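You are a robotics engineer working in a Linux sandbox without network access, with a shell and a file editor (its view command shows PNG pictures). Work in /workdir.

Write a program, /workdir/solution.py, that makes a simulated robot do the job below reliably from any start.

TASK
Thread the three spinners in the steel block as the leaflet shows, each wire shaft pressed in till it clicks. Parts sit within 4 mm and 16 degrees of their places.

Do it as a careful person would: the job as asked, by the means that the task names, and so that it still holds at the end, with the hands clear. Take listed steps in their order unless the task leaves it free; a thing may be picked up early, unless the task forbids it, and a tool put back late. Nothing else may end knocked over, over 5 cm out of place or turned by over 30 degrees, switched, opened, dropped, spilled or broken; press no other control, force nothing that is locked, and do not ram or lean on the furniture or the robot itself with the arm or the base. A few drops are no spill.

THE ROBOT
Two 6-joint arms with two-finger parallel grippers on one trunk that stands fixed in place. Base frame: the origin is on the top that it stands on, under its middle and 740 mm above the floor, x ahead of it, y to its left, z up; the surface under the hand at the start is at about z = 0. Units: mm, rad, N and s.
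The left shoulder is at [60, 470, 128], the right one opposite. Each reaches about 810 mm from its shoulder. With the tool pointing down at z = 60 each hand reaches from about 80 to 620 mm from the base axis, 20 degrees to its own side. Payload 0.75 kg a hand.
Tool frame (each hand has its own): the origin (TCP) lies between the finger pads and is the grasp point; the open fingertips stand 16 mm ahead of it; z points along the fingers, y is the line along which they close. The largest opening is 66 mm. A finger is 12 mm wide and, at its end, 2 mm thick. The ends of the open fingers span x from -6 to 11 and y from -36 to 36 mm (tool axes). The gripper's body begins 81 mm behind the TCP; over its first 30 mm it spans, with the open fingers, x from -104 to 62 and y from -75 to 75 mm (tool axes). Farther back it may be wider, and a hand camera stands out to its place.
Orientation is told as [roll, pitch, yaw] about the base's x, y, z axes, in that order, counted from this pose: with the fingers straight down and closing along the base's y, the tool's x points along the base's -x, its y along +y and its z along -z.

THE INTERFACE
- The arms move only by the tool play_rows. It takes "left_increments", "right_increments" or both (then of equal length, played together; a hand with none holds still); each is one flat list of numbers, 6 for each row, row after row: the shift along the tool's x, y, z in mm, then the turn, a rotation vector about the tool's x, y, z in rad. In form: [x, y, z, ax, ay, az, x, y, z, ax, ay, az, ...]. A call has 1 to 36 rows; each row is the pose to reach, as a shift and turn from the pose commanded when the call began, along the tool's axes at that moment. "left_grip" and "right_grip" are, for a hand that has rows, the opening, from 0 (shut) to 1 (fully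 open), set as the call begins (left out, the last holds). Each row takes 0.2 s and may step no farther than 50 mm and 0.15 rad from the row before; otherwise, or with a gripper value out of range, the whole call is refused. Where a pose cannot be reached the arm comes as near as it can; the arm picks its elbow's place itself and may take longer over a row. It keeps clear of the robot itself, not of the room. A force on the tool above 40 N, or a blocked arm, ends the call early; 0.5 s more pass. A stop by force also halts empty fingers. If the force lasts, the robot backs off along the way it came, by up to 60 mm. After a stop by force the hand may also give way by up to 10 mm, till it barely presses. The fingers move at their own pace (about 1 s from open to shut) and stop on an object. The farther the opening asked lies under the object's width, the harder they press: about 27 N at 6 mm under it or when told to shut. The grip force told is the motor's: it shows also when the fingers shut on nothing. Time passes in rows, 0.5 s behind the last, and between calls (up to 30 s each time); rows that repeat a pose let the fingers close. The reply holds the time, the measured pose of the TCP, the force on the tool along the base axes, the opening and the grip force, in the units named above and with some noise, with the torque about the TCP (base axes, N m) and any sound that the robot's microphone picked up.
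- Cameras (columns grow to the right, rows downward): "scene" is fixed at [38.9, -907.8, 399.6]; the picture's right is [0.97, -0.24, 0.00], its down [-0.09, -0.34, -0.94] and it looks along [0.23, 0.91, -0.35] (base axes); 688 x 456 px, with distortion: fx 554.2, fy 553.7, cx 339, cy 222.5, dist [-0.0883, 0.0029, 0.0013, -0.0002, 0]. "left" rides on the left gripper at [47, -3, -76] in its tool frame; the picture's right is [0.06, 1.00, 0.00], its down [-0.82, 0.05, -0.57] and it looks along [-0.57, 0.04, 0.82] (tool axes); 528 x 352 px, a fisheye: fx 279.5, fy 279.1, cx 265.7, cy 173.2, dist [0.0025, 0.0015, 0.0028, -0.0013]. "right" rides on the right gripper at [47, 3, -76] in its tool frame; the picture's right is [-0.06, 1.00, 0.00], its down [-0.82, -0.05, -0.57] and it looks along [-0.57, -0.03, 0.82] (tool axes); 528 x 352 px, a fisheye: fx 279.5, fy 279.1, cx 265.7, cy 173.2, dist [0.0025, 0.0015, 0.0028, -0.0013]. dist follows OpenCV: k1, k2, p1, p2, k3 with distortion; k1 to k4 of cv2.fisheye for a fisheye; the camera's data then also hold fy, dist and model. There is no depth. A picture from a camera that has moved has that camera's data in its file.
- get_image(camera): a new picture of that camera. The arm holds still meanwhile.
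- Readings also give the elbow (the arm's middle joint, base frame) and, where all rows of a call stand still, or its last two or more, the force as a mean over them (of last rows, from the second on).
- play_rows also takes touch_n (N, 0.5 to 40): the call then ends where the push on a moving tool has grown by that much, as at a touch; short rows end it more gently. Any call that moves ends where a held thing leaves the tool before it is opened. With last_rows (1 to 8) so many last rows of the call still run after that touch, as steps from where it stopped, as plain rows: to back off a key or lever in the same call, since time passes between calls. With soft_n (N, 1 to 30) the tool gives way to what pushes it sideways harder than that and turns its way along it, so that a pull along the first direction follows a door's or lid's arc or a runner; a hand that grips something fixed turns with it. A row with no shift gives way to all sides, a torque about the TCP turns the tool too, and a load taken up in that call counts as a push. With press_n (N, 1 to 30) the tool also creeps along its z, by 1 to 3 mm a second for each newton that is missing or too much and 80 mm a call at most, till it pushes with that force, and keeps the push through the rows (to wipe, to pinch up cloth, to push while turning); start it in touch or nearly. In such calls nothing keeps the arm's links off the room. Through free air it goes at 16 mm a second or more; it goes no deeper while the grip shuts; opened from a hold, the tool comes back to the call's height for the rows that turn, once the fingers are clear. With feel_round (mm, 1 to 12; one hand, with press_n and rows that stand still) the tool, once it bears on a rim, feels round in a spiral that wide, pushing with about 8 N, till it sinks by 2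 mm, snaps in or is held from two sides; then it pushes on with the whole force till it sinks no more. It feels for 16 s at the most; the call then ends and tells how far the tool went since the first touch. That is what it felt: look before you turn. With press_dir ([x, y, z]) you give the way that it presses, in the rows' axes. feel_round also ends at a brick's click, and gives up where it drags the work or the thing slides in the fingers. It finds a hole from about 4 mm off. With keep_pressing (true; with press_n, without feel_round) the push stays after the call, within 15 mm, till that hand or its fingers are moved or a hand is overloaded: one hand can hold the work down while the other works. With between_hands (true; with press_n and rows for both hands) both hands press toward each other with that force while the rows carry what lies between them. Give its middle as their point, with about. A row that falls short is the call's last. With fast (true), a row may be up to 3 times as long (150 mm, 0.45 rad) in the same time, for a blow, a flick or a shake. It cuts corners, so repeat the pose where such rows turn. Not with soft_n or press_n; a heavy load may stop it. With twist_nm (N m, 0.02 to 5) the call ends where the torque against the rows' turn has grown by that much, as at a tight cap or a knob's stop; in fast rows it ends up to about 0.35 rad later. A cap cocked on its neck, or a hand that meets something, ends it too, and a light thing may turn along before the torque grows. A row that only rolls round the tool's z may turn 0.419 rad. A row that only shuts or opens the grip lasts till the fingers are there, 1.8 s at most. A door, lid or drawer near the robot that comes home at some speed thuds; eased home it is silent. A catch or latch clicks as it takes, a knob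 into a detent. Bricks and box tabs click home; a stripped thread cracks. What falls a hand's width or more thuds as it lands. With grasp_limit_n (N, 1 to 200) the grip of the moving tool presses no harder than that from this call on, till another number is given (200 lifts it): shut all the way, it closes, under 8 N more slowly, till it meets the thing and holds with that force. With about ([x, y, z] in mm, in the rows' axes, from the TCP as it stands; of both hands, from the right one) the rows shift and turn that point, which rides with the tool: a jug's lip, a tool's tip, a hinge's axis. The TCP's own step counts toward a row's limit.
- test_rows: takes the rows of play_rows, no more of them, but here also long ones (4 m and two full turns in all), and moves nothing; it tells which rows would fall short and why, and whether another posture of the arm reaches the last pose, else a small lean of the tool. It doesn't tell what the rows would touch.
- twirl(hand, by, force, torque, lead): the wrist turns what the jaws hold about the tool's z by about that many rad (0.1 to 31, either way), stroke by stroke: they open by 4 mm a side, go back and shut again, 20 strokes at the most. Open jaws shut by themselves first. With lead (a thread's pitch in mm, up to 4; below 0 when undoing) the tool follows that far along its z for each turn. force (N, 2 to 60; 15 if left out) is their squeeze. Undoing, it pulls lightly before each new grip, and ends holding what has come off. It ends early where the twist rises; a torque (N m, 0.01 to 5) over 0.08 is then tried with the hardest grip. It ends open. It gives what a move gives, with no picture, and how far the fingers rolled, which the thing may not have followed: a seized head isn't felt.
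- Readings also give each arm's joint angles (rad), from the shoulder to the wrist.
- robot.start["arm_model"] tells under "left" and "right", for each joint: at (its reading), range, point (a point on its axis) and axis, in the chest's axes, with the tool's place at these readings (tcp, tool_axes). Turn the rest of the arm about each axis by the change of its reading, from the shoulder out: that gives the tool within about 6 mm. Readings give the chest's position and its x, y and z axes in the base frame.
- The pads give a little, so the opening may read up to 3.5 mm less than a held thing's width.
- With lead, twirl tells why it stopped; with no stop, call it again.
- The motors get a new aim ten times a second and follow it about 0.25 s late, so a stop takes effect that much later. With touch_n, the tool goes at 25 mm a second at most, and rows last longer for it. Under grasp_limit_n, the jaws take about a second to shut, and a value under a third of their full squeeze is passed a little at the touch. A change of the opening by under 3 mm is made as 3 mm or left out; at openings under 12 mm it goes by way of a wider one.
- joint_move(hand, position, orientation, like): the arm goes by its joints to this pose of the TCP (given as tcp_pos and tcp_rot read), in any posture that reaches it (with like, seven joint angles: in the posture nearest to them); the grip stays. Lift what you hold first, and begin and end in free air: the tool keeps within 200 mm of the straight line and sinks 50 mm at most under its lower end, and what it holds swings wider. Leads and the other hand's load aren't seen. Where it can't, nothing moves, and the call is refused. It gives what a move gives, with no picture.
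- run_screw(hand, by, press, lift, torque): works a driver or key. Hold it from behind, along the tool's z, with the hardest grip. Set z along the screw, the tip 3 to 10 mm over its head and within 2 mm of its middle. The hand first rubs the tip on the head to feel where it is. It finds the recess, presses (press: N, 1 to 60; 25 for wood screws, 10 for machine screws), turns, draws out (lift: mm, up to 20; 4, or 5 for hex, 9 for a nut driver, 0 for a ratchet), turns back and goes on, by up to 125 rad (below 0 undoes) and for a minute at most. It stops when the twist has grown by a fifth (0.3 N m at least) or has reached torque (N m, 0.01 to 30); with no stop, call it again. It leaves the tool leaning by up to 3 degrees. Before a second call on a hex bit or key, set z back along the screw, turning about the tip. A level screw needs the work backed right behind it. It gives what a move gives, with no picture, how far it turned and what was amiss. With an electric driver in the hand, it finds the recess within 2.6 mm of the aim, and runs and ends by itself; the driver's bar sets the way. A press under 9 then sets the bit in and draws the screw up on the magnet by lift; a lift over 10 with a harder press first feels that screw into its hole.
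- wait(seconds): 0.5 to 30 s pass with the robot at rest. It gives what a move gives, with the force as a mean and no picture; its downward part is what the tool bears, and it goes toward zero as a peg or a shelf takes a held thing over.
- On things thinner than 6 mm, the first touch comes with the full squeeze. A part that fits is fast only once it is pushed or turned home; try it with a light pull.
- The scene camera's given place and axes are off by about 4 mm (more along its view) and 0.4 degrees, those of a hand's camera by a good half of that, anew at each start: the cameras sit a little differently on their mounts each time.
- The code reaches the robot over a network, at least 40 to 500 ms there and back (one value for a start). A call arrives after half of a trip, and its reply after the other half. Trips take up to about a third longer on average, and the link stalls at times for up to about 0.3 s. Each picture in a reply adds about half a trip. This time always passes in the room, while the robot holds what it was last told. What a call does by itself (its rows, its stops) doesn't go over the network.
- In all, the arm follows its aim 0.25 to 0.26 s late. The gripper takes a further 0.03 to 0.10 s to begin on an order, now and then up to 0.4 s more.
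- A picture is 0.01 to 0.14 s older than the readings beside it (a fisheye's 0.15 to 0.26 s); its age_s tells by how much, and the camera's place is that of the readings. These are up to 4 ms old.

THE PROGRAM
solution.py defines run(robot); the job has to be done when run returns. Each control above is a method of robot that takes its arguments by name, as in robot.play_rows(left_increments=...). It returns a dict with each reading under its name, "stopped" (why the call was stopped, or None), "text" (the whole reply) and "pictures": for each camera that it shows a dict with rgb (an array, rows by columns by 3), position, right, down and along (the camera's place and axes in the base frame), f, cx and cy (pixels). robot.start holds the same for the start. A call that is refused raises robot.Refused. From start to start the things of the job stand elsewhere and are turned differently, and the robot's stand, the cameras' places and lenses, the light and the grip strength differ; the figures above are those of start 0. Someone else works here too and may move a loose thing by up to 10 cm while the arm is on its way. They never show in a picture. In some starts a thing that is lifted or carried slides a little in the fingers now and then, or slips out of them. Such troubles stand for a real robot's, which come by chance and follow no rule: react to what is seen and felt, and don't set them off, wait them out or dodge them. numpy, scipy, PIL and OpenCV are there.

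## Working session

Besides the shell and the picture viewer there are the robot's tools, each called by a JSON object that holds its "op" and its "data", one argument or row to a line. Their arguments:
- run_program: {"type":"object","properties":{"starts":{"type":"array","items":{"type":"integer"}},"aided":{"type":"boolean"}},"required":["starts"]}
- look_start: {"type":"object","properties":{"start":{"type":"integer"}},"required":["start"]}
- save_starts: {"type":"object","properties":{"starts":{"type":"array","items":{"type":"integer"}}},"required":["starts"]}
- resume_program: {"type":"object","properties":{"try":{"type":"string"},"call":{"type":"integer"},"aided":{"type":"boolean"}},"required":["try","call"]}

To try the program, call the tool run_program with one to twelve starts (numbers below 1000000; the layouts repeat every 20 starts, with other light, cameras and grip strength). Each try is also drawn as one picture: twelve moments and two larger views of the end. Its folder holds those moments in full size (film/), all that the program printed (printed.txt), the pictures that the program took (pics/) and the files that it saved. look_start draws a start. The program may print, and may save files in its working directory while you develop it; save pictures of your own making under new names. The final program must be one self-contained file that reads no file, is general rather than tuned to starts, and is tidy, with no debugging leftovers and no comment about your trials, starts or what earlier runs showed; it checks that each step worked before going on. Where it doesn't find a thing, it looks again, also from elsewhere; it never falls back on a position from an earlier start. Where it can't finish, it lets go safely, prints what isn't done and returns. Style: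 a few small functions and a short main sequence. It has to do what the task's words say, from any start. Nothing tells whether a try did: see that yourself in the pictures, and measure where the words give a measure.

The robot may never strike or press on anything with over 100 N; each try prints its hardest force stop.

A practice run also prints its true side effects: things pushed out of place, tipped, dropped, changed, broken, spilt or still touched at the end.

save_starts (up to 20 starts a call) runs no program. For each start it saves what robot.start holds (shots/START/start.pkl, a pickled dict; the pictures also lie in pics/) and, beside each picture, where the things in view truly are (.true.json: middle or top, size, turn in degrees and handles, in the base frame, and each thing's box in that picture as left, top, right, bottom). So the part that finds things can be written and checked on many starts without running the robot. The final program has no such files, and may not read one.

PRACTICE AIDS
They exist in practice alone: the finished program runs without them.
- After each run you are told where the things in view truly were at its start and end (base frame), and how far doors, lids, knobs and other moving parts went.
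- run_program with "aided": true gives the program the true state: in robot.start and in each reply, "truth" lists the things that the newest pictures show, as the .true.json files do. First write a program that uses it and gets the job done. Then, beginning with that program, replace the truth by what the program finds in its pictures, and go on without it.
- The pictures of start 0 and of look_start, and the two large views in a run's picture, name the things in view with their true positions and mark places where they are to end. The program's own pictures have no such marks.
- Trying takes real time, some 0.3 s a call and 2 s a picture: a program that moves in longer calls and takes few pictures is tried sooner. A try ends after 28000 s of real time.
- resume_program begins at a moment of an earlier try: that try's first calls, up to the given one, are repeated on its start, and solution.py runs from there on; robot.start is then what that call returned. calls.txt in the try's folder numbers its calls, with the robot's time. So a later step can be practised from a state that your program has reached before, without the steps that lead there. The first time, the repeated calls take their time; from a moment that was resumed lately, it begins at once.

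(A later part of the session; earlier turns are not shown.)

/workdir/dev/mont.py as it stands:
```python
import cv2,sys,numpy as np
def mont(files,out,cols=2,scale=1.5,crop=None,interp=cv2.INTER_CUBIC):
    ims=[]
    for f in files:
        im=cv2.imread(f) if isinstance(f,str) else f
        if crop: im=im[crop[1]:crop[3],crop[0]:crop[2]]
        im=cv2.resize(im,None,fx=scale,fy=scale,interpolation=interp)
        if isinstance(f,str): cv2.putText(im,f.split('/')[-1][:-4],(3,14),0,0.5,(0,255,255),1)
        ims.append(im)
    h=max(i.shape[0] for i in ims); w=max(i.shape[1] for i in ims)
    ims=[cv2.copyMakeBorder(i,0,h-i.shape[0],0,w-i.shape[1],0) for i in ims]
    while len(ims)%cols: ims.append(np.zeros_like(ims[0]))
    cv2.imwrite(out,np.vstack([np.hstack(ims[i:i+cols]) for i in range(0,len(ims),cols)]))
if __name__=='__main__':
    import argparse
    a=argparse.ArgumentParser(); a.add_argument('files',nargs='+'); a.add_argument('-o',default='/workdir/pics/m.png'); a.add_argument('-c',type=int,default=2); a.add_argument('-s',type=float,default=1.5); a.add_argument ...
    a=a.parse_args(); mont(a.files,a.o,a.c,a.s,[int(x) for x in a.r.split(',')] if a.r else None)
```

```bash
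cd /workdir; cat src/66* src/70*
```

```text
# ---------------------------------------------------------------- choosing grasps and postures

class Site:
    """Where a kind of thing can be held: its width there, the ends of the line on which the pads touch, and a cost."""

    def __init__(self, width, low, high, cost=0.0, force=200.0):
        self.width, self.touch, self.cost, self.force = width, np.linspace(low, high, 6), cost, force
        self.middle = self.touch.mean(0)


SITES = {'wire': [Site(7.5, 4 * UP, 4 * UP)],
         'skirt': [Site(15.0, 37 * UP, 46 * UP), Site(29.6, 8 * UP, 14 * UP, 6.0, 8.0)],
         'weight': [Site(14.0, 5 * UP, 12 * UP)],
         'bead': [Site(13.0, 6 * UP, 6 * UP)],
         'blade': [Site(8.0, 2 * UP, 11 * UP), Site(32.1, (18.7, 0, -15.7), (19.8, 0, -18.5), 4.0, 12.0)]}
# The height on each kind's axis that has to meet the hole or the wire's tip.
MOUTH = {'wire': EYE_END, 'skirt': 34.0, 'weight': 0.0, 'bead': 0.0, 'blade': 0.0}
# How far above a threaded thing's foot the next one comes to rest.
HEIGHT = {'wire': 4.0, 'skirt': 48.0, 'weight': 26.0, 'bead': 12.0, 'blade': 12.0}


class Held(Sighting):
    """A thing in a hand, told in the tool's frame; its anchor is where it was when last known to have moved."""

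    def __init__(self, thing, site, anchor=None):
        super().__init__(thing.shape, thing.p, thing.R)
        self.site, self.anchor = site, anchor or self

    def tool_pose(self, foot, axes):
        """The TCP and the tool's axes that put the thing in this pose."""
        R = axes @ self.R.T
        return foot - R @ self.p, R

    def load(self):
        """A few points spread over the thing."""
        points = self.balls[:, :3] if self.shape is not WIRE else np.vstack([self.balls[:, :3], self.at(EYE_END * UP)])
        return points[np.unique(points // 9, axis=0, return_index=True)[1]]


def seat_of(bench, colour, below=None):
    """Where the foot of the next thing at this station is to end, or of the one with so many things below it."""
    stack, hole = bench.stacks[colour][:below], bench.hole(colour)
    return np.r_[(stack[0].p if stack else hole)[:2], hole[2] + 3 + sum(HEIGHT[thing.shape.kind] for thing in stack)]


def entry_of(bench, colour):
    """The point that the mouth of the next thing at this station has to pass."""
    stack, hole = bench.stacks[colour], bench.hole(colour)
    return np.r_[stack[0].p[:2], hole[2] + 3 + WIRE_TIP] if stack else hole


def room_cost(room, q, opening, least=-2.5):
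    """The cost of how little room each posture leaves; infinite where there is too little."""
    fine, cost = room.hand.arm.allows(q, 0.06), np.full(len(q), np.inf)
    if fine.any():
        front, rest = room.gaps(q[fine], opening)
        cost[fine] = np.where((front > least) & (rest > 4), short_of(front, 3.0, 1.6) + short_of(rest, 14, 6), np.inf)
    return cost


def descents(bench, room, colour, held, headings):
    """For each heading of a held thing over its station: a cost, and how far above its seat the hand has to let go."""
    kind, arm = held.shape.kind, room.hand.arm
    seat, entry = seat_of(bench, colour), entry_of(bench, colour)
    fall = entry[2] - seat[2] - MOUTH[kind]
    above = np.r_[fall + max(MOUTH[kind], 0) + 20, np.maximum(fall - 7, 0) * np.array([1, 0.7, 0.45, 0.25, 0.12]), 3, 1]
    q = arm.inverse(*held.tool_pose((seat + above[:, None] * UP)[:, None], about(2, headings)))
    costs = np.full(q.shape[:2], np.inf)
    for k in range(len(above)):
        going = np.isfinite(costs[k - 1]) & (abs(q[k] - q[k - 1]).max(1) < 1.2) if k else np.ones(len(headings), bool)
        costs[k, going] = room_cost(room, q[k, going], held.site.width + 3, -0.5) + arm.strain(q[k, going]) * (1 if k < 2 else 0.3)
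    total = np.maximum.accumulate(np.nan_to_num(costs, nan=np.inf, posinf=np.inf))[1:] + above[1:, None] / (0.5 if kind == 'wire' else 12)
    return total.min(0), above[1:][total.argmin(0)]


def heading_error(bench, heading):
    return wrap(heading - bench.block.heading - BLADE_HEADING)


def best_descent(bench, room, colour, held, step=6):
    """The cost, the thing's heading and the height of letting go for the best way to bring it down at its station."""
    headings = np.radians(np.arange(0, 360, step)) - heading_error(bench, 0.0)
    costs, above = descents(bench, room, colour, held, headings)
    if held.shape.kind == 'blade':
        off = abs(heading_error(bench, headings))
        costs = costs + 0.8 * (off > 0.01) + 0.3 * off
    return costs.min(), headings[costs.argmin()], above[costs.argmin()]


def holds(shape, site):
    """Ways to hold a shape at a site: the TCP and the tool's axes in its frame, a cost, and groups of like ways.

    A wire is held with a corner of the fingertips just above its flange, to press on it there.
    """
    sides = np.arange(0, 360, 10) if shape.kind != 'blade' else (0, 180) if site.cost else np.r_[-40:41:10, 140:221:10]
    if shape is WIRE:
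        lean, side, z = grid(np.radians((-50, -45, 45, 50, 55)), np.radians(sides), 16).T
        x = np.where(lean > 0, 8.0, -3.5)
    else:
        lean, side, x, z = grid(np.radians(np.arange(-170, 181, 10)), np.radians(sides), (-5.5, -3, 0, 2.5, 5, 7.5, 10), (8, 10.5, 12.5, 14.5)).T
    R, pad, middle = tool_axes(side, lean), np.c_[x, 0 * x, z], site.middle
    on_pad = pad[:, None] + (site.touch - middle) @ R
    firm = np.clip(np.minimum(7.25 - abs(on_pad[..., 0] - 2.25), 16 - on_pad[..., 2]) / 5, 0, 1).mean(1)
    cost = site.cost + (shape.kind == 'blade') * 8 * np.sin(side) ** 2
    if shape is not WIRE:
        cost += np.where(firm > 0.15, 5 * (1 - firm) ** 2, np.inf)
    return middle - apply(R, pad), R, cost, lean + 10 * (shape.kind == 'blade') * (np.cos(side) < 0)


def threading_cost(bench, hand, colour):
    """Rates a way of holding a thing by how well it can be seen and brought down at this station."""
    room = bench.room(hand)

    def cost(held):
        lean = np.arctan2(-held.axis[0], -held.axis[2])
        if abs(lean) > 1.95 or (held.shape.kind == 'blade' and held.site.cost):
            return np.inf
        sight = 0.5 * (lean - 0.5) ** 2 if lean > 0 else 0.4 + 1.2 * min(-2 * lean, 1) + 0.3 * lean ** 2
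        return sight + best_descent(bench, room, colour, held, 15)[0]
    return cost


class Grasp:
    def __init__(self, hand, thing, site, p, R, opening, cost):
        self.hand, self.thing, self.site, self.p, self.R, self.opening, self.cost = hand, thing, site, p, R, opening, cost


def plan_grasp(bench, hand, thing, onward, near=None, limit=np.inf):
    """The best grasp of a thing that costs less than the limit, or None.

    onward rates each way of holding it for what is to follow; near are tool axes to keep to.
    """
    arm, room, others, best = hand.arm, bench.room(hand), bench.room(hand, but=thing), None
    room.sunk = others.sunk = np.clip(-room.to_slabs(thing.at(thing.shape.points)).min(), 0, 3)
    if thing.shape.kind != 'blade' and thing.axis[2] < 0.99:
        level = unit(np.cross(UP, thing.axis))
        thing.R = np.c_[np.cross(level, thing.axis), level, thing.axis]
    for site in SITES[thing.shape.kind]:
        local_p, local_R, cost, group = holds(thing.shape, site)
        p, R = thing.at(local_p), thing.R @ local_R
        q = arm.inverse(p, R)
        cost = cost + arm.strain(q) + 6 * R[:, 2, 1] ** 2 + 0.4 * R[:, 2, 0] ** 2
        if near is not None:
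            cost += np.minimum(4 * np.linalg.norm(rotvec(R @ near.T), axis=1), 1.0)
        cost[~(arm.allows(q, 0.08) & (R[:, 2, 2] < -0.3) & (cost < limit))] = np.inf
        for lift in (25, 50, 75):
            cost[~arm.allows(arm.inverse(p + lift * UP, R), 0.03)] = np.inf
        for value in np.unique(group[np.isfinite(cost)]):
            k = np.flatnonzero(group == value)[cost[group == value].argmin()]
            cost[group == value] += onward(Held(thing.in_frame(p[k], R[k]), site))
        order = np.argsort(cost)
        for first in range(0, len(order), 150):
            some = order[first:first + 150]
            some = some[cost[some] < limit]
            if not len(some):
                break
            own = ((thing.balls[:, :3] - p[some, None]) @ R[some]).astype(np.float32)
            gap = np.min([solid.gap(own, site.width + 2).min(1) for solid in GRIPPER], 0)
            cost[some] += short_of(gap, 0.2, 0.4)
            some = some[cost[some] < limit]
            shut = room_cost(others, q[some], site.width)
            for slack, extra in ((13.0, 0.0), (8.0, 0.8)):
                total = cost[some] + extra + approach_cost(room, p[some], R[some], site.width + slack, shut.copy())
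                if total.min(initial=np.inf) < limit:
                    k, limit = some[total.argmin()], total.min()
                    best = Grasp(hand, thing, site, p[k], R[k], site.width + slack, limit)
    return best


def approach_cost(room, p, R, opening, worst):
    """The cost of the tightest place on the way along the fingers to each pose, or the worst cost so far."""
    for back in (0, 8, 16, 26):
        going = np.isfinite(worst)
        q = room.hand.arm.inverse(p[going] - back * R[going, :, 2], R[going])
        worst[going] = np.maximum(worst[going], room_cost(room, q, opening))
    return worst


def viewing_costs(room, points, p, R):
    """Joint angles for these tool poses, and how poorly and how unsafely the camera sees some points from each."""
    hand, (eye, axes) = room.hand, room.hand.mount()
    q, load = hand.arm.inverse(p, R), hand.held and hand.held.load()
    local = (points - p[:, None]) @ R - eye
    rays, away = unit(local), np.linalg.norm(local, axis=-1)
    seen = (abs(hand.lens.pixels(local @ axes) - hand.lens.centre) < [235, 155]).all(-1)
    seen &= np.min([finger.hit(eye, rays, hand.opening, 2.0) for finger in FINGERS], 0) > away
    if load is not None:
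        seen &= (((load - eye) ** 2).sum(1) - (rays @ (load - eye).T) ** 2).min(-1) > (LOAD_RADIUS + 3) ** 2
    gap = room.room_at(q, hand.opening, load)
    cost = np.where(gap > 5, 6 * (1 - seen.mean(1)) + away.mean(1) / 50 + short_of(gap, 14, 4.5) + hand.arm.strain(q), np.inf)
    if np.isinf(cost.min()):
        raise Stopped('no place to look from')
    return q, cost


def viewpoints_beside(room, points, p, R):
    """Two postures near a pose and with its axes, from which some points are seen from different sides."""
    aside = unit(R[:, 1] * [1, 1, 0])
    offsets = grid(np.arange(-60, 61, 20), np.arange(-48, 49, 12), (-30, -15, 0, 15, 35, 60, 100))
    places = p + offsets @ np.array([np.cross(aside, UP), aside, UP])
    q, cost = viewing_costs(room, points, places, R)
    cost = cost + np.linalg.norm(offsets, axis=1) / 70
    eyes = places + R @ room.hand.mount()[0] - points.mean(0)
    x, y, _ = unit(eyes).T
    apart, round_it = cdist(unit(eyes), unit(eyes)), abs(np.outer(x, y) - np.outer(y, x))
    pairs = cost[:, None] + cost + short_of(apart, 0.55, 0.15) + short_of(round_it, 0.25, 0.1)
    return sorted(q[list(np.unravel_index(pairs.argmin(), pairs.shape))], key=lambda q: np.linalg.norm(q - room.hand.joints))


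def side_view(room, thing):
    """A tool pose near the present posture for a picture of a thing from the side, as joint angles."""
    heading, lean, y, z = grid(np.radians(np.arange(0, 360, 15)), np.radians((20, 35, 50)), (-10, 10), (38, 60)).T
    R = tool_axes(heading, lean)
    q, cost = viewing_costs(room, few(thing.balls), thing.middle - apply(R, np.c_[0 * y + 15, y, z]), R)
    return q[np.argmin(cost + np.linalg.norm(np.nan_to_num(q) - room.hand.joints, axis=1) + (lean - 0.8) ** 2)]


def few(balls):
    return balls[::len(balls) // 25 + 1, :3]


# ---------------------------------------------------------------- picking up and laying down

CLOSE_BLURS = (8, 6, 4, 3, 2, 1.5, 1, 1)
BACK_OFF = 26.0


def sharpen(thing, views):
    """Updates a thing's pose from close pictures."""
    shape, standing = thing.shape, thing.axis[2] > 0.98
    swivel = 0.2 if not standing else 0.06 if shape.kind == 'skirt' else 0.003
    if standing and shape.kind != 'skirt':
        thing.R = upright(thing, 0).R
    seen = best_fit([thing], views, shift=6.0, swivel=swivel, blurs=CLOSE_BLURS)
    if seen.score < 0.25:
        guesses = [Sighting(shape, thing.p + shift, thing.R) for shift in grid((-7, 0, 7), (-7, 0, 7), 0)]
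        seen = best_fit(guesses + [identify(shape, thing.middle, views)], views, shift=6.0, swivel=swivel, blurs=CLOSE_BLURS)
    note('  sharpen', shape, 'score %.2f match %.2f' % (seen.score, seen.match), 'moved', seen.middle - thing.middle, 'turned %.1f' % np.degrees(np.linalg.norm(rotvec(seen.R @ thing.R.T))), 'tilt %.1f' % np.degrees(np.arccos(min(seen.axis[2], 1))), 'low %.1f' % seen.at(shape.points)[:, 2].min(), fits=[(seen, views)])  #D
    if seen.score < shape.least_score:
        raise Stopped(f'the {shape} is not where it was')
    thing.p, thing.R = seen.p, seen.R


def sight_held(hand, views):
    """Updates the pose of the thing in the fingers. One camera hardly sees it swing, so that takes clear evidence."""
    held, site, views = hand.held.anchor, hand.held.site, [view.in_hand() for view in views]
    if hand.opening < 0.3 * site.width:
        raise Stopped(f'the {held.shape} has left the fingers')
    up, pads = unit(hand.pose[1][2] * [1, 0, 1]), held.at(site.middle)
    options = dict(axes=np.c_[np.cross([0, 1, 0], up), [0, 1, 0], up], pivot=site.middle)
    seen = best_fit([held], views, shift=(0.35, 0.4, 1.2), swivel=(0.03, 0.003, 0.1), blurs=CLOSE_BLURS[2:], **options)
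    guesses = [Sighting(held.shape, pads + R @ (held.p - pads) - drop * up, R @ held.R)
               for R in about(1, np.radians((-50, -25, 0, 25, 50))) for drop in (0, 4)]
    other = best_fit(guesses, views, shift=(1.0, 0.6, 3.0), swivel=(0.04, 0.3, 0.1), blurs=CLOSE_BLURS, **options)
    note('   loose score %.2f match %.2f' % (other.score, other.match), 'moved', (other.at(site.middle) - pads) @ options['axes'], 'turned', np.degrees(rotvec(other.R @ held.R.T)) @ options['axes'], 'TAKEN' * int(other.score > 1.3 * seen.score + 0.04))  #D
    if other.score > 1.3 * seen.score + 0.04:
        seen = other  #D
        hand.held = Held(other, site)
    else:
        hand.held = Held(seen, site, held)
    note('  held score %.2f match %.2f' % (seen.score, seen.match), 'moved', (seen.at(site.middle) - pads) @ options['axes'], 'turned', np.degrees(rotvec(seen.R @ held.R.T)) @ options['axes'], 'y %.2f' % seen.at(site.middle)[1], 'lean %.0f' % np.degrees(np.arctan2(-seen.axis[0], -seen.axis[2])), 'op', hand.opening, fits=[(seen, views)])  #D


def close_on(bench, grasp):
    """Goes to a planned grasp and shuts the fingers on the thing."""
    hand, back = grasp.hand, -grasp.R[:, 2]
    bench.room(hand).travel(hand.arm.inverse(grasp.p + BACK_OFF * back, grasp.R))
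    hand.home_in(grasp.p, grasp.R, back, (17, 9, 4, 0), 0.9)
    hand.grip(0, 6, grasp_limit_n=grasp.site.force)
    note('  shut', hand.opening, 'off', (hand.pose[0] - grasp.p) @ grasp.R, np.degrees(rotvec(grasp.R.T @ hand.pose[1])))  #D
    if not -4 - 0.15 * grasp.site.width < hand.opening - grasp.site.width < 2:
        hand.grip(grasp.opening, 4)
        hand.line(grasp.p + BACK_OFF * back, grasp.R)
        raise Stopped(f'the fingers missed the {grasp.thing.shape}')
    held = Held(grasp.thing.in_frame(*hand.pose), grasp.site)
    note('  in hand y %.1f' % held.at(grasp.site.middle)[1], fits=[(held, [])])  #D
    held.p[1] -= held.at(grasp.site.middle)[1]
    return held


def look_and_plan(bench, grasp, onward):
    """Looks at a thing from beside its grasp and plans the grasp anew."""
    hand, thing, views = grasp.hand, grasp.thing, []
    for _ in range(3):
        hand.grip(grasp.opening, 3)
        room = bench.room(hand)
        views += room.pictures_from(viewpoints_beside(room, few(thing.balls), grasp.p - grasp.R @ (10, 0, 32), grasp.R))
        sharpen(thing, views)
        before, grasp = grasp, plan_grasp(bench, hand, thing, onward, near=grasp.R)
        if grasp is None:
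            raise Stopped(f'no way to grasp the {thing.shape}')
        note('  replanned', grasp)  #D
        if np.linalg.norm(rotvec(grasp.R @ before.R.T)) < 0.4:
            break
    if grasp.opening != before.opening:
        hand.grip(grasp.opening, 4)
    return grasp


def pick_up(bench, grasp, onward):
    """Takes a loose thing and lifts it off whatever it is on."""
    grasp = look_and_plan(bench, grasp, onward)
    hand, thing = grasp.hand, grasp.thing
    hand.held = close_on(bench, grasp)
    bench.loose.remove(thing)
    balls = bench.room(hand).balls
    through = balls[np.linalg.norm(balls[:, :2] - thing.p[:2], axis=1) < 5]
    lift = max((through[:, 2] + through[:, 3]).max(initial=0) - thing.p[2] + 14, 32)
    hand.line(hand.pose[0] + lift * UP, grasp.R, step=7)
    sight_held(hand, [hand.look()])


def resting_places(bench, hand):
    """Poses over the bare table for the held thing, the likely best first: in free room, its top toward the shoulder."""
    held, shape, room, arm = hand.held, hand.held.shape, bench.room(hand), hand.arm
    spots = grid(np.arange(150, 480, 30), np.arange(-480, 481, 30), 8)
    free = np.min([room.to_balls(spots, room.balls)] + [slab.gap(spots) for slab in room.slabs], 0)
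    way = (arm.shoulder - spots)[:, :2]
    cost = np.where(free > 35, short_of(free, 70, 20) + ((np.linalg.norm(way, axis=1) - 390) / 80) ** 2, np.inf)
    tilts = np.radians([tilt for tilt, _ in RESTS[shape.kind]])
    k, swerve, tilt, askew, fall = grid(np.argsort(cost)[:14], np.arange(-9, 9) * np.pi / 9, tilts, (0, -0.3, 0.3), (1.5, 5)).T
    k = k.astype(int)
    axes = about(2, np.arctan2(way[k, 1], way[k, 0]) + swerve + np.pi * (tilt < 0)) @ about(1, tilt + askew)
    feet = spots[k] - apply(axes, shape.middle)
    feet[:, 2] = fall - (axes[:, 2] @ shape.points.T).min(1)
    q = arm.inverse(*held.tool_pose(feet, axes))
    total = cost[k] + room_cost(room, q, held.site.width + 8, -1.0) + arm.strain(q)
    total += (tilt != 0) * (1 + 2 * swerve ** 2) + 1.5 * fall + 30 * abs(askew)
    return [Sighting(shape, feet[j], axes[j]) for j in np.argsort(total)[:12:2] if np.isfinite(total[j])]


def lay_down(bench, hand, rate=None):
    """Puts the held thing on the bare table; rate gives the cost of going on from a place."""
    held, places = hand.held, resting_places(bench, hand)
    if not places:
        raise Stopped(f'no place to lay the {held.shape} down')
    place = min(places, key=rate) if rate else places[0]
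    p, R = held.tool_pose(place.p, place.R)
    note('  lay down', place.p, 'tilt %.0f' % np.degrees(np.arccos(place.axis[2])))  #D
    bench.room(hand).travel(hand.arm.inverse(p + 25 * UP, R))
    for above in (12, 5, 0):
        hand.line(p + above * UP, R, step=4, learn=above > 0)
    bench.loose.append(held.from_frame(*hand.pose))
    let_go(hand, p - BACK_OFF * R[:, 2])


def let_go(hand, away):
    """Opens the fingers and draws the TCP back to this point."""
    held, hand.held = hand.held, None
    hand.grip(held.site.width + 10, 4)
    hand.line(away, step=7)


def park(bench, hand):
    bench.room(hand).travel(parked(hand))


def best_grasp(bench, things, onward):
    """The best grasp of any of these things, with the nearer hand if that does well; onward gives a hand's rating."""
    best = None
    for hand in sorted(bench.hands, key=lambda h: min(np.linalg.norm(t.p - h.arm.shoulder) for t in things)):
        if best is None or best.cost > 5:
            for thing in things:
                best = plan_grasp(bench, hand, thing, onward(hand), limit=best.cost if best else 25) or best
    return best


def fetch(bench, colour, shape):
    """Gets a thing into a hand in a way that lets it be threaded; one that lies awkwardly is laid elsewhere first."""
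    def onward(hand):
        return threading_cost(bench, hand, colour)

    def rate(place):
        grasp = best_grasp(bench, [place], onward)
        return grasp.cost if grasp else np.inf

    for worst in (7.0, 11.0, 25.0):
        things = [thing for thing in bench.loose if thing.shape is shape]
        things = [thing for thing in things if np.linalg.norm((thing.p - bench.hole(colour))[:2]) < 5] or things
        if not things:
            raise Stopped(f'no {shape} in sight')
        grasp = best_grasp(bench, things, onward)
        note(' plan', grasp)  #D
        shift = None if grasp and grasp.cost < worst else best_grasp(bench, things, lambda hand: lambda held: 0.0)
        if shift and not (grasp and grasp.cost < shift.cost + 2):
            note(' shift', shift)  #D
            pick_up(bench, shift, lambda held: 0.0)
            lay_down(bench, shift.hand, rate)
            park(bench, shift.hand)
        elif grasp:
            pick_up(bench, grasp, onward(grasp.hand))
            return grasp.hand
        else:
            break
    raise Stopped(f'no way to grasp the {shape}')
```

```bash
cd /workdir; cat src/72* src/80*; cat dev/devhook.py dev/m9.py
```

```text
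# ---------------------------------------------------------------- threading

JOINT_STIFFNESS = np.array([60.0, 200, 400, 20, 135, 10]) * 1e3
# Where to try, ahead of and beside the place that the pictures give; each round begins with new pictures.
SEARCH = [[(0, 0), (-1.4, 0), (1.4, 0)], [(0, 0), (-2.7, 0), (2.7, 0)], [(0.7, 1.5), (-0.7, -1.5), (-4, 0), (4, 0)],
          [(0, 0), (-1.4, 1.3), (1.4, -1.3), (-2.7, -1), (2.7, 1)]]


def plan_descent(bench, hand, colour):
    """The held thing's axes on the way down at this station, and how far above its seat to let go."""
    cost, heading, above = best_descent(bench, bench.room(hand), colour, hand.held)
    note('  descent cost %.1f heading %.0f above %.0f' % (cost, np.degrees(heading_error(bench, heading)), above))  #D
    if np.isinf(cost):
        raise Stopped(f'no way to bring the {hand.held.shape} down as it is held')
    return about(2, heading), above


def find_hole(bench, colour, views):
    guess = Sighting(Shape('hole', colour, marks(colour, STATIONS[colour])), bench.block.p, bench.block.R)
    seen = fit(guess, views, (3.0, 3.0, 0.7), (1e-3, 1e-3, 0.02), CLOSE_BLURS)
    note('  target match %.2f' % seen.match, 'moved', seen.middle - guess.middle, 'spread', seen.spread[:3], fits=[(seen, views)])  #D
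    if seen.match < 0.2 or seen.spread[:2].max() > 1.0:
        raise Stopped(f'the {colour} hole is not where it was')
    bench.block = upright(Sighting(BLOCK, seen.p, seen.R), seen.p[2])


def find_tip(bench, colour, views, bare):
    shift, count = find_line(views, bare[0], bare[-1], 2.2 if len(bench.stacks[colour]) == 1 else 1.5)
    note('  target match %.2f' % (count / 10), 'moved', shift, fits=[(Sighting(Shape('tip', colour, [Piece(bare[[0, -1]], 'steel', 30)]), shift, np.eye(3)), views)])  #D
    if not count:
        raise Stopped(f'the {colour} wire is not where it was')
    for thing in bench.stacks[colour]:
        thing.p = thing.p + shift


def take_aim(bench, hand, colour, axes):
    """Looks at the station from two sides, and updates its place and that of the thing in the fingers."""
    room, shape, entry = bench.room(hand), hand.held.shape, entry_of(bench, colour)
    p, R = hand.held.tool_pose(entry + (12 - min(MOUTH[shape.kind], 0)) * UP, axes)
    bare = min(entry[2] - seat_of(bench, colour)[2] - 2, 50)
    points = entry + (lathe((4.8, 0))[::6] if shape is WIRE else np.linspace(-bare * UP, 0, 6))
    views = room.pictures_from(viewpoints_beside(room, points, p, R))
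    sight_held(hand, views)
    views = [view.without(hand.held) for view in views]
    if shape is WIRE:
        find_hole(bench, colour, views)
    else:
        find_tip(bench, colour, views, points)


def is_caught(hand):
    """Feels whether the held thing is kept from moving sideways, as by a wire that runs through it."""
    (p, R), ends = hand.pose, []
    for side in (5, -5):
        hand.line(p + side * R[:, 1], R, step=2.5, learn=False, hold=2)
        ends.append((hand.pose[0] - p) @ R[:, 1])
    hand.line(p + np.mean(ends) * R[:, 1], R, step=2.5, learn=False, hold=2)
    note('   apart', np.r_[ends[0] - ends[1], np.mean(ends)], hand.pose[0] - p)  #D
    return ends[0] - ends[1] < 4.6


def enter(hand, mouth, axes):
    """Lowers the mouth of the held thing through this point; tells whether it went in, and rises again if not."""
    p, R = hand.held.tool_pose(mouth - MOUTH[hand.held.shape.kind] * UP, axes)
    hand.home_in(p + 2.5 * UP, R, UP, (8, 3.5, 0), 0.7)
    note('  hover', hand.pose[0] - p)  #D
    for depth in (2, 5.5, 9.5):
        hand.line(p - depth * UP, R, step=1.6, learn=False)
        note('   depth', depth, hand.pose[0] - p + depth * UP)  #D
        if hand.pose[0][2] > p[2] - depth + 4:
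            break
    else:
        if hand.held.shape is WIRE or is_caught(hand):
            return True
    hand.line(p + 14 * UP, R, step=4, learn=False)
    return False


def search(bench, hand, colour):
    """Gets the held thing started on its wire, or a wire in its hole; tells how far above its seat to let go."""
    mouth = MOUTH[hand.held.shape.kind]
    for tries in SEARCH:
        take_aim(bench, hand, colour, plan_descent(bench, hand, colour)[0])
        (axes, above), anchor = plan_descent(bench, hand, colour), hand.held.anchor
        p, R = hand.held.tool_pose(entry_of(bench, colour) + (max(18, 8 + mouth) - mouth) * UP, axes)
        bench.room(hand).travel(hand.arm.inverse(p, R))
        for ahead, aside in tries:
            if enter(hand, entry_of(bench, colour) + ahead * unit(np.cross(R[:, 1], UP)) + aside * R[:, 1], axes):
                return above
            sight_held(hand, [hand.look()])
            if hand.held.anchor is not anchor:
                break
        hand.line(p + 6 * UP, R, step=7)
    raise Stopped(f'the {hand.held.shape} does not go in')


def press_home(hand):
    """Pushes straight down, ever harder, till the wire clicks; the joints are loaded in step so that the hand stays put."""
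    rest, (p, R), idle = hand.aim, hand.pose, hand.force
    per_newton, drift = -hand.arm.jacobian(hand.joints)[2] / JOINT_STIFFNESS, np.zeros(6)
    for push in range(4, 50, 3):
        aim = rest + push * per_newton + drift
        hand.send([(hand.aim + aim) / 2, aim, aim])
        note('   push', push, hand.pose[0] - p, np.degrees(rotvec(hand.pose[1] @ R.T)), 'F', hand.force - idle, 'raw %.0f' % np.linalg.norm(hand.force), hand.clicked)  #D
        if hand.clicked or np.linalg.norm(hand.force) > 35:
            break
        drift += 0.8 * np.nan_to_num(hand.arm.inverse(np.r_[p[:2], hand.pose[0][2]], R) - hand.joints)
    hand.send(np.linspace(hand.aim, hand.q + hand.lag.mean(0), 4)[1:])


def put_on(bench, hand, colour):
    """Brings the held thing onto its wire, or a wire into its hole, lowers it to its seat and lets go."""
    shape, hand.clicked = hand.held.shape, False
    above = search(bench, hand, colour)
    start, R = hand.pose
    p = start + (seat_of(bench, colour)[2] + above - hand.held.from_frame(start, R).p[2]) * UP
    try:
        hand.line(p + 3 * UP if start[2] > p[2] + 6 else start, R, step=7, learn=False)
        hand.line(p, R, step=2, learn=False)
        note('  seated', hand.pose[0] - p, hand.opening)  #D
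        if shape is WIRE:
            press_home(hand)
    finally:
        let_go(hand, hand.pose[0] - BACK_OFF * R[:, 2] if shape is WIRE else start + 28 * UP)


def on_station(bench, hand, colour, shape, seat):
    """Looks for a shape at a station, on this seat or anywhere above it."""
    views = []
    top = seat[2] if shape is WIRE else entry_of(bench, colour)[2] - MOUTH[shape.kind]
    headings = np.radians(np.arange(0, 360, 30 if shape.kind == 'blade' else 360)) - heading_error(bench, 0.0)
    for heights in ([seat[2]], np.arange(seat[2], top + 6, 6)):
        room, spot = bench.room(hand), Sighting(shape, seat + (np.mean(heights) - seat[2]) * UP, about(2, headings[0]))
        room.balls = np.vstack([room.balls, rod(spot.p, np.r_[seat[:2], top + 5], 6)] + [Sighting(shape, seat, R).balls[::3] for R in about(2, headings)])
        p, R = hand.arm.forward(side_view(room, spot))[:2]
        for q in viewpoints_beside(room, few(spot.balls), p, R):
            clear = room.room_at(hand.joints[None], hand.opening)[0] > 10
            views += (room if clear else bench.room(hand)).pictures_from([q])
        guesses = [Sighting(shape, np.r_[seat[:2], z], R) for z in heights for R in about(2, headings)]
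        rough = sorted((fit(g, views, (1, 1, 5), (0.05, 0.05, 0.3), (8, 5, 3, 1.5)) for g in guesses), key=lambda s: -s.match)
        seen = best_fit(rough[:4], views, shift=(1, 1, 5), swivel=(0.05, 0.05, 0.3), blurs=(3, 2, 1.5, 1, 1))
        note('  on station score %.2f match %.2f' % (seen.score, seen.match), 'off', seen.p - seat, 'tilt %.1f' % np.degrees(np.arccos(min(seen.axis[2], 1))), 'heading %.1f' % np.degrees(heading_error(bench, seen.heading)), fits=[(seen, views)])  #D
        if seen.score > 1.5 * shape.least_score and np.linalg.norm((seen.p - seat)[:2]) < 4:
            return seen
    return None


# ---------------------------------------------------------------- turning the blades

HEADING_TOLERANCE = np.radians(6.0)


def best_arc(bench, room, thing, held):
    """The postures that turn a held blade about its wire toward its heading, as far as there is room, and what is left."""
    arm, error, arcs = room.hand.arm, heading_error(bench, thing.heading), []
    for angle in (-error, np.sign(error) * 2 * np.pi - error):
        turns = np.linspace(0, angle, int(abs(angle) / 0.09) + 2)
        p, R = held.tool_pose(thing.p, about(2, turns) @ thing.R)
        q, back = arm.inverse(p, R), arm.inverse(p - BACK_OFF * R[..., 2], R)
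        free = arm.allows(q, 0.06) & arm.allows(back, 0.06) & (abs(np.diff(q, axis=0, prepend=q[:1])).max(1) < 0.4)
        count = free.cumprod().sum()
        cost = arm.strain(q[:count]) + np.maximum(*(room_cost(room, at[:count], held.site.width + 8, -1.0) for at in (q, back)))
        count = max((cost < 9).cumprod().sum(), 1)
        arcs.append((q[:count], abs(angle - turns[count - 1]) + 0.05 * abs(angle)))
        if count == len(turns):
            break
    return min(arcs, key=lambda arc: arc[1])


def turn_blade(bench, colour, thing):
    """Grips a threaded blade, turns it toward the heading that the leaflet shows, lets go and looks at it."""
    def onward(hand):
        room = bench.room(hand, but=thing)
        return lambda held: 5 * best_arc(bench, room, thing, held)[1]

    grasp = best_grasp(bench, [thing], onward)
    note(' turn', grasp, 'by %.0f' % -np.degrees(heading_error(bench, thing.heading)))  #D
    if grasp is None:
        raise Stopped(f'no way to grasp the {thing.shape}')
    hand = grasp.hand
    grasp = look_and_plan(bench, grasp, onward(hand))
    hand.held = close_on(bench, grasp)
    try:
        hand.follow(best_arc(bench, bench.room(hand, but=thing), thing, hand.held)[0], learn=False)
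        thing.R = hand.held.from_frame(*hand.pose).R
        note('  turned to %.0f' % np.degrees(heading_error(bench, thing.heading)))  #D
    finally:
        let_go(hand, hand.pose[0] - BACK_OFF * hand.pose[1][:, 2])
    sight_blade(bench, hand, colour, thing)


def sight_blade(bench, hand, colour, thing):
    seen = on_station(bench, hand, colour, thing.shape, seat_of(bench, colour, bench.stacks[colour].index(thing)))
    if seen is None:
        raise Stopped(f'the {thing.shape} is not on the {colour} wire')
    thing.p, thing.R = seen.p, seen.R
    park(bench, hand)


# ---------------------------------------------------------------- the job

ATTEMPTS = 5


def get_ready(bench):
    """Surveys the table, calibrates both arms on its pictures and finds the things."""
    for hand in bench.hands:
        hand.sync()
    views = survey(bench.hands)
    spots, misfit = calibrate(bench.hands, views)
    for hand in bench.hands:
        hand.grey = table_grey([view for view in views if view.hand is hand])
    bench.leaflet = find_leaflet(spots)
    bench.take_stock(views)
    bench.level()
    note('ready: misfit %.2f' % misfit, len(spots), len(bench.loose))  #D


def get_clear(bench, hand):
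    """Lifts a hand from wherever it has stopped, lays down what it still holds and parks it."""
    if hand.held is None or hand.opening < 0.3 * hand.held.site.width:
        hand.held = None
        hand.grip(max(hand.opening + 4, 16), 4)
    p, R = hand.pose
    path = hand.arm.inverse(p + np.arange(0, max(SURVEY_HEIGHT - p[2], 1), 10)[:, None] * UP, R)
    path = path[hand.arm.allows(path, -0.02).cumprod() > 0]
    if len(path) > 1:
        hand.follow(path, learn=False)
    hand.sync()
    if hand.held:
        lay_down(bench, hand)
    park(bench, hand)


def start_afresh(bench):
    """Frees both hands and finds everything anew."""
    for hand in sorted(bench.hands, key=lambda h: h.pose[0][2]):
        get_clear(bench, hand)
    bench.take_stock(survey(bench.hands))


def with_retries(bench, action):
    """Does an action; after a mishap the table is surveyed again and the action is told so."""
    for attempt in range(ATTEMPTS):
        try:
            if attempt:
                start_afresh(bench)
            return action(attempt > 0)
        except Stopped as why:
            print('Trouble:', why)
            note('!!!!!', why, [f.name for f in traceback.extract_tb(why.__traceback__)[1:]])  #D
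    raise Stopped(f'given up after {ATTEMPTS} attempts')


def nearer_hand(bench, colour):
    return min(bench.hands, key=lambda hand: np.linalg.norm(bench.hole(colour) - hand.arm.shoulder))


def is_seated(bench, hand, colour, shape):
    """Looks whether a thing has come to its seat and books it there; one that is short of it counts as loose."""
    seat = seat_of(bench, colour)
    seen = on_station(bench, hand, colour, shape, seat)
    seated = seen and seen.p[2] < seat[2] + 3.5 and (shape is not WIRE or any(h.clicked for h in bench.hands))
    if seen:
        (bench.stacks[colour] if seated else bench.loose).append(upright(seen, seen.p[2]) if shape is WIRE else seen)
    park(bench, hand)
    return seated


def add_part(bench, colour, shape):
    """Threads one thing, or presses one wire in."""
    def attempt(again):
        if len(bench.stacks[colour]) > count:
            return
        if again and is_seated(bench, nearer_hand(bench, colour), colour, shape):
            return bench.take_stock(bench.views)
        hand = fetch(bench, colour, shape)
        put_on(bench, hand, colour)
        if not is_seated(bench, hand, colour, shape):
            raise Stopped(f'the {shape} has not come to its seat')

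    count = len(bench.stacks[colour])
    for hand in bench.hands:
        hand.clicked = False
    with_retries(bench, attempt)


def align_blades(bench, colour, look_first=False):
    """Turns the blade on this wire, if there is one, till it points as the leaflet shows."""
    def attempt(again):
        if again or look_first:
            sight_blade(bench, nearer_hand(bench, colour), colour, thing)
        for _ in range(6):
            if abs(heading_error(bench, thing.heading)) < HEADING_TOLERANCE * (2 if look_first else 1):
                return
            turn_blade(bench, colour, thing)
        raise Stopped(f'the {thing.shape} does not turn')

    for thing in bench.stacks[colour]:
        if thing.shape.kind == 'blade':
            with_retries(bench, attempt)


def thread_spinners(bench):
    for step in STEPS:
        for colour in sorted(step, key=lambda c: -np.linalg.norm(bench.hole(c) - bench.hands[0].arm.shoulder)):
            add_part(bench, colour, step[colour])
            if step[colour].kind == 'blade':
                align_blades(bench, colour)
    for colour in STATIONS:
        align_blades(bench, colour, look_first=True)


def give_up(bench, why):
    """Tells what is missing and gets the hands empty and out of the way."""
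    print(f'Not finished: {why}.')
    for colour in STATIONS:
        print(f'Missing at the {colour} label:', ', '.join(map(str, bench.missing(colour))) or 'no part')
    for hand in bench.hands:
        try:
            if bench.block:
                get_clear(bench, hand)
        except Stopped as trouble:
            print(f'The {hand.name} hand stays where it is: {trouble}.')


def run(robot):
    bench = Bench((Hand(robot, 'left'), Hand(robot, 'right')))
    try:
        get_ready(bench)
        thread_spinners(bench)
        print('The three spinners are threaded.')
    except Stopped as why:
        give_up(bench, why)
import pickle, time, traceback, os
np.set_printoptions(precision=1, suppress=True, linewidth=250, floatmode='fixed')
SHOTS, LOG, FITS, POINTS, NOW = [], [], [], [], [0.0, 0]
LOGFILE = open('log.txt', 'w')
def note(*words, fits=()):
    print('%5.0f' % NOW[0], *words, *['#%d' % (len(FITS) + k) for k in range(len(fits))], file=LOGFILE, flush=True)
    for seen, views in fits:
        FITS.append(dict(shape=seen.shape.kind + ' ' + seen.shape.colour, points=seen.shape.points, p=seen.p.copy(), R=seen.R.copy(), score=seen.score, views=[(v.number, v.p.copy(), v.R.copy(), v.tool_p.copy(), v.tool_R.copy()) for v in views], word=str(words[0])))
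def grasp_text(g):
    held = g.thing.in_frame(g.p, g.R)
    return '%s %s at %s tilt %.0f cost %.1f w%.0f op%.0f lean %.0f slant %.0f pad %s' % (g.hand.name, g.thing.shape, g.thing.p, np.degrees(np.arccos(min(g.thing.axis[2], 1))), g.cost, g.site.width, g.opening, np.degrees(np.arctan2(-held.axis[0], -held.axis[2])), np.degrees(np.arccos(-g.R[2, 2])), held.at(g.site.touch.mean(0))[::2])
Grasp.__str__ = grasp_text
_look = Hand.look
def _look2(self):
    v = _look(self); v.number = len(SHOTS); NOW[1] += 1
    SHOTS.append(dict(side=self.side, read=v.read, opening=v.opening, t=NOW[0]))
    return v
Hand.look = _look2
_read = Hand.read
def _logged(self, reply):
    _read(self, reply)
    if reply['t'] != NOW[0]: NOW[:] = reply['t'], NOW[1] + 1
    for line in reply.get('text', '').splitlines():
        if line.startswith(('heard', 'stopped')): note('   >>', line)
    LOG.append(dict(side=self.side, t=reply['t'], q=self.q.copy(), aim=getattr(self, 'going', self.q).copy(), F=np.r_[reply[self.name + '_force'], reply[self.name + '_moment']], lag=self.lag.copy(), op=self.opening, gf=reply[self.name + '_gripper_force']))
Hand.read = _logged
_init = Hand.__init__
def _init2(self, robot, name):
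    robot.start.setdefault('pictures', {})
    if name not in robot.start['pictures']: robot.start['pictures'][name] = dict(f=279.5, fy=279.1, cx=265.7, cy=173.2, dist=[0.0025, 0.0015, 0.0028, -0.0013])
    _init(self, robot, name)
Hand.__init__ = _init2
SHAPES = {str(x): x for st in STEPS for x in st.values()}
SHAPES.update({str(BOARD): BOARD, str(BLOCK): BLOCK})
def state_of(b):
    f = lambda x: (str(x.shape), x.p.copy(), x.R.copy())
    return dict(t=NOW[0], hands={h.side: dict(errors=h.errors, mounts=list(h.mounts), grey=h.grey, lag=h.lag.copy(), aim=h.aim.copy(), lens=h.lens.__dict__, arm=dict(h.arm.__dict__)) for h in b.hands},
                stacks={c: [f(x) for x in s] for c, s in b.stacks.items()}, loose=[f(x) for x in b.loose], boards={s: f(x) for s, x in b.boards.items()}, block=b.block and f(b.block), leaflet=b.leaflet and b.leaflet.__dict__)
def checkpoint(b): POINTS.append(state_of(b))
def dump(b): pickle.dump(dict(shots=SHOTS, log=LOG, fits=FITS, points=POINTS, last=state_of(b)), open('D.pkl', 'wb'))
def restore(b, S):
    g = lambda x: Sighting(SHAPES.get(x[0], BLOCK), x[1], x[2])
    for h in b.hands:
        d = dict(S['hands'][h.side]); h.lens.__dict__.update(d.pop('lens')); h.arm.__dict__.update(d.pop('arm')); h.__dict__.update(d); h.going = h.aim
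    b.stacks = {c: [g(x) for x in s] for c, s in S['stacks'].items()}; b.loose = [g(x) for x in S['loose']]; b.boards = {s: g(x) for s, x in S['boards'].items()}; b.block = g(S['block'])
    b.leaflet = Slab(S['leaflet']['middle'], S['leaflet']['axes'], S['leaflet']['half'])
def resumed(robot, b):
    if robot.start['t'] < 5: return False
    S = min(pickle.load(open('/workdir/runs/%s/D.pkl' % open('/workdir/dev/resume.txt').read().strip(), 'rb'))['points'], key=lambda S: abs(S['t'] - robot.start['t']))
    note('resumed', S['t'], robot.start['t']); restore(b, S); return True

_get_ready, _add_part, _align, _run, BENCH, TURNS = get_ready, add_part, align_blades, run, [], {}
def get_ready(bench):
    BENCH.append(bench)
    if not resumed(bench.hands[0].robot, bench): _get_ready(bench)
def add_part(bench, colour, shape):
    TURNS[colour] = TURNS.get(colour, 0) + 1
    if len(bench.stacks[colour]) < TURNS[colour]:
        checkpoint(bench); note('=====', colour, shape, 'cpu %.0f calls %d' % (time.process_time(), NOW[1])); _add_part(bench, colour, shape)
def align_blades(bench, colour, **k):
    checkpoint(bench); note('===== align', colour, k); _align(bench, colour, **k)
def run(robot):
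    try: _run(robot)
    except Exception: note(traceback.format_exc()); print(traceback.format_exc()[-600:])
    finally: dump(BENCH[0])
```

```bash
cd /workdir; export OPENBLAS_NUM_THREADS=1; cat dev/summ.py; cat dev/lib.py; cat dev/show.py; cat dev/stop.py; ls runs/032_start16
```

```text
"""summ.py run...: one line per part"""
import sys,re
for run in sys.argv[1:]:
    print('##',run); out=None
    for l in open(f'/workdir/runs/{run}/log.txt'):
        w=l.split(); f=re.findall(r'#(\d+)',l)
        if '=====' in l:
            if out: print(out)
            out='%5s %-22s'%(w[0],' '.join(w[2:5]).replace(' cpu',''))
        elif out is None or len(w)<2: continue
        elif w[1]=='sharpen': out+=' S%s'%w[5][1:]
        elif w[1]=='replanned': out+='(%s%s)'%(w[2][0],re.search(r'lean (\S+)',l)[1])
        elif w[1]=='shift': out+=' shift'
        elif w[1]=='turn': out+=' turn%s'%w[-1]
        elif w[1]=='held': out+=' h%s'%w[3][1:] if not out.endswith(('x','w','J')) else ''
        elif w[1]=='target': out+=' T%s'%w[3][1:]
        elif w[1]=='hover': out+=' x' if not out.endswith(('x','"','w','J')) else 'x'
        elif w[1]=='apart' and float(re.search(r'\[\s*(\S+)',l)[1])>4.6: out+='w'
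        elif 'TAKEN' in l: out+='J'
        elif w[1]=='seated': out+=' in'
        elif w[1]=='on': out+=' O%s[%s %s]'%(w[4][1:],re.search(r'off \[(.*?)\]',l)[1].split()[2],re.search(r'heading (\S+)',l)[1].split('.')[0] if 'blade' in out or 'align' in out else '')
        elif w[1]=='!!!!!': out+=' !!'+' '.join(w[2:7])+'\n      '
        elif w[1]=='>>' and 'snap' not in l: out+=' <%s>'%' '.join(w[2:8])
        if f and w[1] in('sharpen','on'): out+='#'+f[0]
    print(out)
import sys,glob,pickle,json,time
for f in sorted(glob.glob('/workdir/src/[0-8]*.py')): exec(compile(open(f).read(),f,'exec'),globals())
np.set_printoptions(precision=2,suppress=True,linewidth=220,sign=' ')
sys.path.insert(0,'/workdir/dev')
from mont import mont
def virt(v,X,mm,px=300,up=UP,img=None):
    """virtual pinhole crop centred on X, mm wide at X"""
    d=np.linalg.norm(X-v.p); z=(X-v.p)/d; x=np.cross(z,up)
    if np.linalg.norm(x)<0.15: x=v.R[:,0]-z*(v.R[:,0]@z)
    x=unit(x); y=np.cross(z,x)
    g=(np.arange(px)-(px-1)/2)*mm/px; G=X+g[None,:,None]*x+g[:,None,None]*y
    u=v.pixels(G).astype(np.float32)
    im=cv2.remap(v.rgb if img is None else img,u[...,0],u[...,1],cv2.INTER_CUBIC)[...,::-1].copy()
    def pr(P):
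        r=np.asarray(P,float)-v.p; r=r*(d/(r@z))[...,None]+v.p-X
        return np.stack([r@x,r@y],-1)*px/mm+(px-1)/2
    return im,pr
def ortho(v,centre,mm,res,z,yaw=0):
    g=(np.arange(int(mm/res))-(int(mm/res)-1)/2)*res; R=about(2,yaw)
    G=np.r_[centre[:2],z]-g[:,None,None]*R[:,0]-g[None,:,None]*R[:,1]
    u=v.pixels(G).astype(np.float32); return cv2.remap(v.rgb,u[...,0],u[...,1],cv2.INTER_CUBIC)[...,::-1].copy()
class FakeHand:
    def __init__(s,side,pic): s.side=side; s.arm=Arm(side); s.as_read=Arm(side); s.lens=Lens(pic); s.errors=np.zeros(12); s.mounts=[]; s.name='right' if side>0 else 'left'
    def mount(s):
        m=np.mean(s.mounts,0); R=turn(m[3:]); return m[:3]+R@s.errors[6:9],R@turn(s.errors[9:])
def load_old(run,errors=None):
    P=pickle.load(open(run+'/D.pkl','rb'))[0]; H={}; V=[]
    for p in P:
        s=1 if p['side']=='right' else -1
        h=H.setdefault(s,FakeHand(s,p['pic'])); h.q=p['q0']; h.opening=p['opening']
        h.mounts.append(np.r_[p['R'].T@(p['pic']['position']-p['p']),rotvec(p['R'].T@camera_axes(p['pic']))])
        v=View(h,p['pic']); v.tag=p['tag']; v.truth=p['truth']; V.append(v)
    if errors is not None:
        H[-1].errors,H[1].errors=np.array(errors[0]),np.array(errors[1])
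    for v in V: v.locate()
    return V,H
PIC0=dict(f=279.5,fy=279.1,cx=265.7,cy=173.2,dist=[0.0025,0.0015,0.0028,-0.0013])
def load(run,relocate=True):
    D=pickle.load(open(f'/workdir/runs/{run}/D.pkl','rb')); H={}; V=[]
    for s in D['errors']: H[s]=FakeHand(s,PIC0); H[s].errors=D['errors'][s]; H[s].mounts=D['mounts'][s]; H[s].arm.__dict__.update(D.get('arms',{}).get(s,{}))
    for d in D['shots']:
        v=View.__new__(View); v.__dict__.update(d); v.hand=H[d['side']]; v.lens=v.hand.lens; v.even=v.clear=None
        if relocate: v.locate()
        V.append(v)
    for s in H:
        H[s].grey=D['grey'][s] if 'grey' in D else table_grey([v for v in V if v.hand.side==s and v.tag=='survey']) if V[0].tag=='survey' else np.array({-1:[111.,107,101],1:[122.,120,115]}[s])
    return V,H,D
def draw(v,fs,X=None,mm=80,px=260,label=None):
    if not isinstance(fs,(list,tuple)): fs=[fs]
    im,pr=virt(v,fs[0].middle if X is None else X,mm,px,img=v.balanced())
    for f in fs:
        sp,nr,w=outline(f.shape,((v.p-f.p)@f.R)[None])
        for u,ww in zip(pr(f.at(sp[0])),w[0]):
            if ww>0 and abs(u).max()<5000: cv2.circle(im,(int(u[0]*16),int(u[1]*16)),12,(255,255,0),-1,cv2.LINE_AA,4)
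    if label: cv2.putText(im,label,(2,11),0,0.4,(0,255,255),1)
    return im
def seeing(V,X,n=8,margin=3):
    c=[v for v in V if np.isinf(v.to_fingers(unit(X-v.p)[None],margin))[0] and (abs(v.pixels(X)-[264,176])<[250,162]).all()]
    return sorted(c,key=lambda v:np.linalg.norm(v.p-X))[:n]
def vray(v,X,mm,px,uv,up=UP):
    X=np.asarray(X,float); d=np.linalg.norm(X-v.p); z=(X-v.p)/d; x=np.cross(z,up)
    if np.linalg.norm(x)<0.15: x=v.R[:,0]-z*(v.R[:,0]@z)
    x=unit(x); y=np.cross(z,x); g=(np.array(uv,float)-(px-1)/2)*mm/px
    return unit(X+g[0]*x+g[1]*y-v.p)
def tri(L):
    o=np.array([v.p for v,r in L]); r=np.array([r for v,r in L]); X=crossing(o,r)
    return X,np.linalg.norm(np.cross(X-o,r),axis=1)
def offline_bench(s,redo=False):
    V,H,D=load('026_start%d'%s); hands=(H[-1],H[1]); b=Bench(hands); b.leaflet=find_leaflet(D['spots'])
    fn='/workdir/dev/bench%d.pkl'%s
    if redo or not os.path.exists(fn):
        b.take_stock(V); pickle.dump(([(x.p,x.R) for x in (b.boards[-1],b.boards[1],b.block)],[(str(x.shape),x.p,x.R) for x in b.loose]),open(fn,'wb'))
    F,L=pickle.load(open(fn,'rb')); b.views=V; b.boards={-1:Sighting(BOARD,*F[0]),1:Sighting(BOARD,*F[1])}; b.block=Sighting(BLOCK,*F[2]); b.loose=[Sighting(SHAPES[n],p,R) for n,p,R in L]
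    b.level()
    for h in hands: h.joints=parked(h); h.opening=66
    return b,D
import os
SHAPES={str(x):x for st in STEPS for x in st.values()}
def load2(run):
    D=pickle.load(open(f'/workdir/runs/{run}/D.pkl','rb')); files=[f for f in sorted(glob.glob(f'/workdir/runs/{run}/pics/*.png'),key=lambda f:int(os.path.basename(f).split('_')[0])) if not os.path.basename(f).startswith('000_')]
    files=files[len(files)-len(D['shots']):]; H={}
    for s,d in D['last']['hands'].items():
        h=H[s]=FakeHand(s,PIC0); h.errors,h.mounts,h.grey=d['errors'],d['mounts'],d['grey']; h.lens.__dict__.update(d['lens']); h.arm.__dict__.update(d['arm'])
    def view(n,pose=None):
        d=D['shots'][n]; v=View.__new__(View); v.__dict__.update(d); v.hand=H[d['side']]; v.lens=v.hand.lens; v.even=v.clear=None; v.rgb=cv2.imread(files[n])[...,::-1]; v.number=n; v.locate(); v.uncovered()
        if pose: v.p,v.R,v.tool_p,v.tool_R=pose
        return v
    def fitted(k):
        f=D['fits'][k]; kind,colour=f['shape'].split()
        shape=Shape('hole',colour,marks(colour,STATIONS[colour])) if kind=='hole' else Shape('tip',colour,[Piece(f['points'],'steel',30)]) if kind=='tip' else SHAPES[colour+' '+kind]
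        s=Sighting(shape,f['p'],f['R']); s.score=f['score']; return s,[view(v[0],v[1:]) for v in f['views']]
    D['view'],D['fitted'],D['H']=view,fitted,H
    return D
def bench_of(D,S=None,t=None):
    S=S or D['last']; H=D['H']; b=Bench((H[-1],H[1])); SH=dict(SHAPES); SH.update({str(BOARD):BOARD,str(BLOCK):BLOCK}); g=lambda x:Sighting(SH.get(x[0],BLOCK),x[1],x[2])
    b.stacks={c:[g(x) for x in s] for c,s in S['stacks'].items()}; b.loose=[g(x) for x in S['loose']]; b.boards={s:g(x) for s,x in S['boards'].items()}; b.block=g(S['block']); b.leaflet=Slab(**S['leaflet'])
    for s,h in H.items():
        l=[l for l in D['log'] if l['side']==s and l['t']<=(t or S['t'])+.01][-1]; h.joints=l['q']+h.errors[:6]; h.opening=l['op']; h.held=None; h.pose=h.arm.forward(h.joints)[:2]
    return b
def note(*a,**k): print(*a)
"""show.py run fit-numbers... -> pics/show.png"""
from lib import *
ims=[]
for a in sys.argv[1:]:
    if '_' in a: D=load2(a); continue
    s,vs=D['fitted'](int(a)); mm=max(1.5*np.ptp(s.shape.points,axis=0).max(),45); mm=min(mm,110)
    X=s.middle if s.shape is not WIRE else s.at((0,0,30))
    ims+=[draw(v,s,X,mm,250,'#%s v%d %s'%(a,v.number,s.shape.kind)) for v in vs[-4:]]
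mont(ims,'/workdir/pics/show.png',min(len(ims),6),1)
"""stop.py run t: the state round a stop"""
from lib import *
D=load2(sys.argv[1]); t=float(sys.argv[2]); S=[s for s in D['points'] if s['t']<=t][-1]; n=int(sys.argv[3]) if len(sys.argv)>3 else 3
L=[l for l in D['log'] if l['t']<=t+0.6][-n:]
for l in L:
    b=bench_of(D,S,l['t']); h=D['H'][l['side']]; p,R,e,w=h.arm.forward(h.joints); pa,Ra=h.arm.forward(l['aim']+h.errors[:6])[:2]
    print('%.0f'%l['t'],h.name[0],'q',np.degrees(h.joints).round(),'p',p.round(),'z',R[:,2].round(1),'x',R[:,0].round(1),'el',e.round(),'wr',w.round(),'\n      aim',np.degrees(l['aim']+h.errors[:6]).round(),pa.round(),'F',l['F'].round(1),'op',l['op'],'gaps',np.ravel(b.room(h).gaps(h.joints[None],l['op'])).round())
D.pkl
calls.txt
film
film.png
log.txt
pics
printed.txt
solution.py
```

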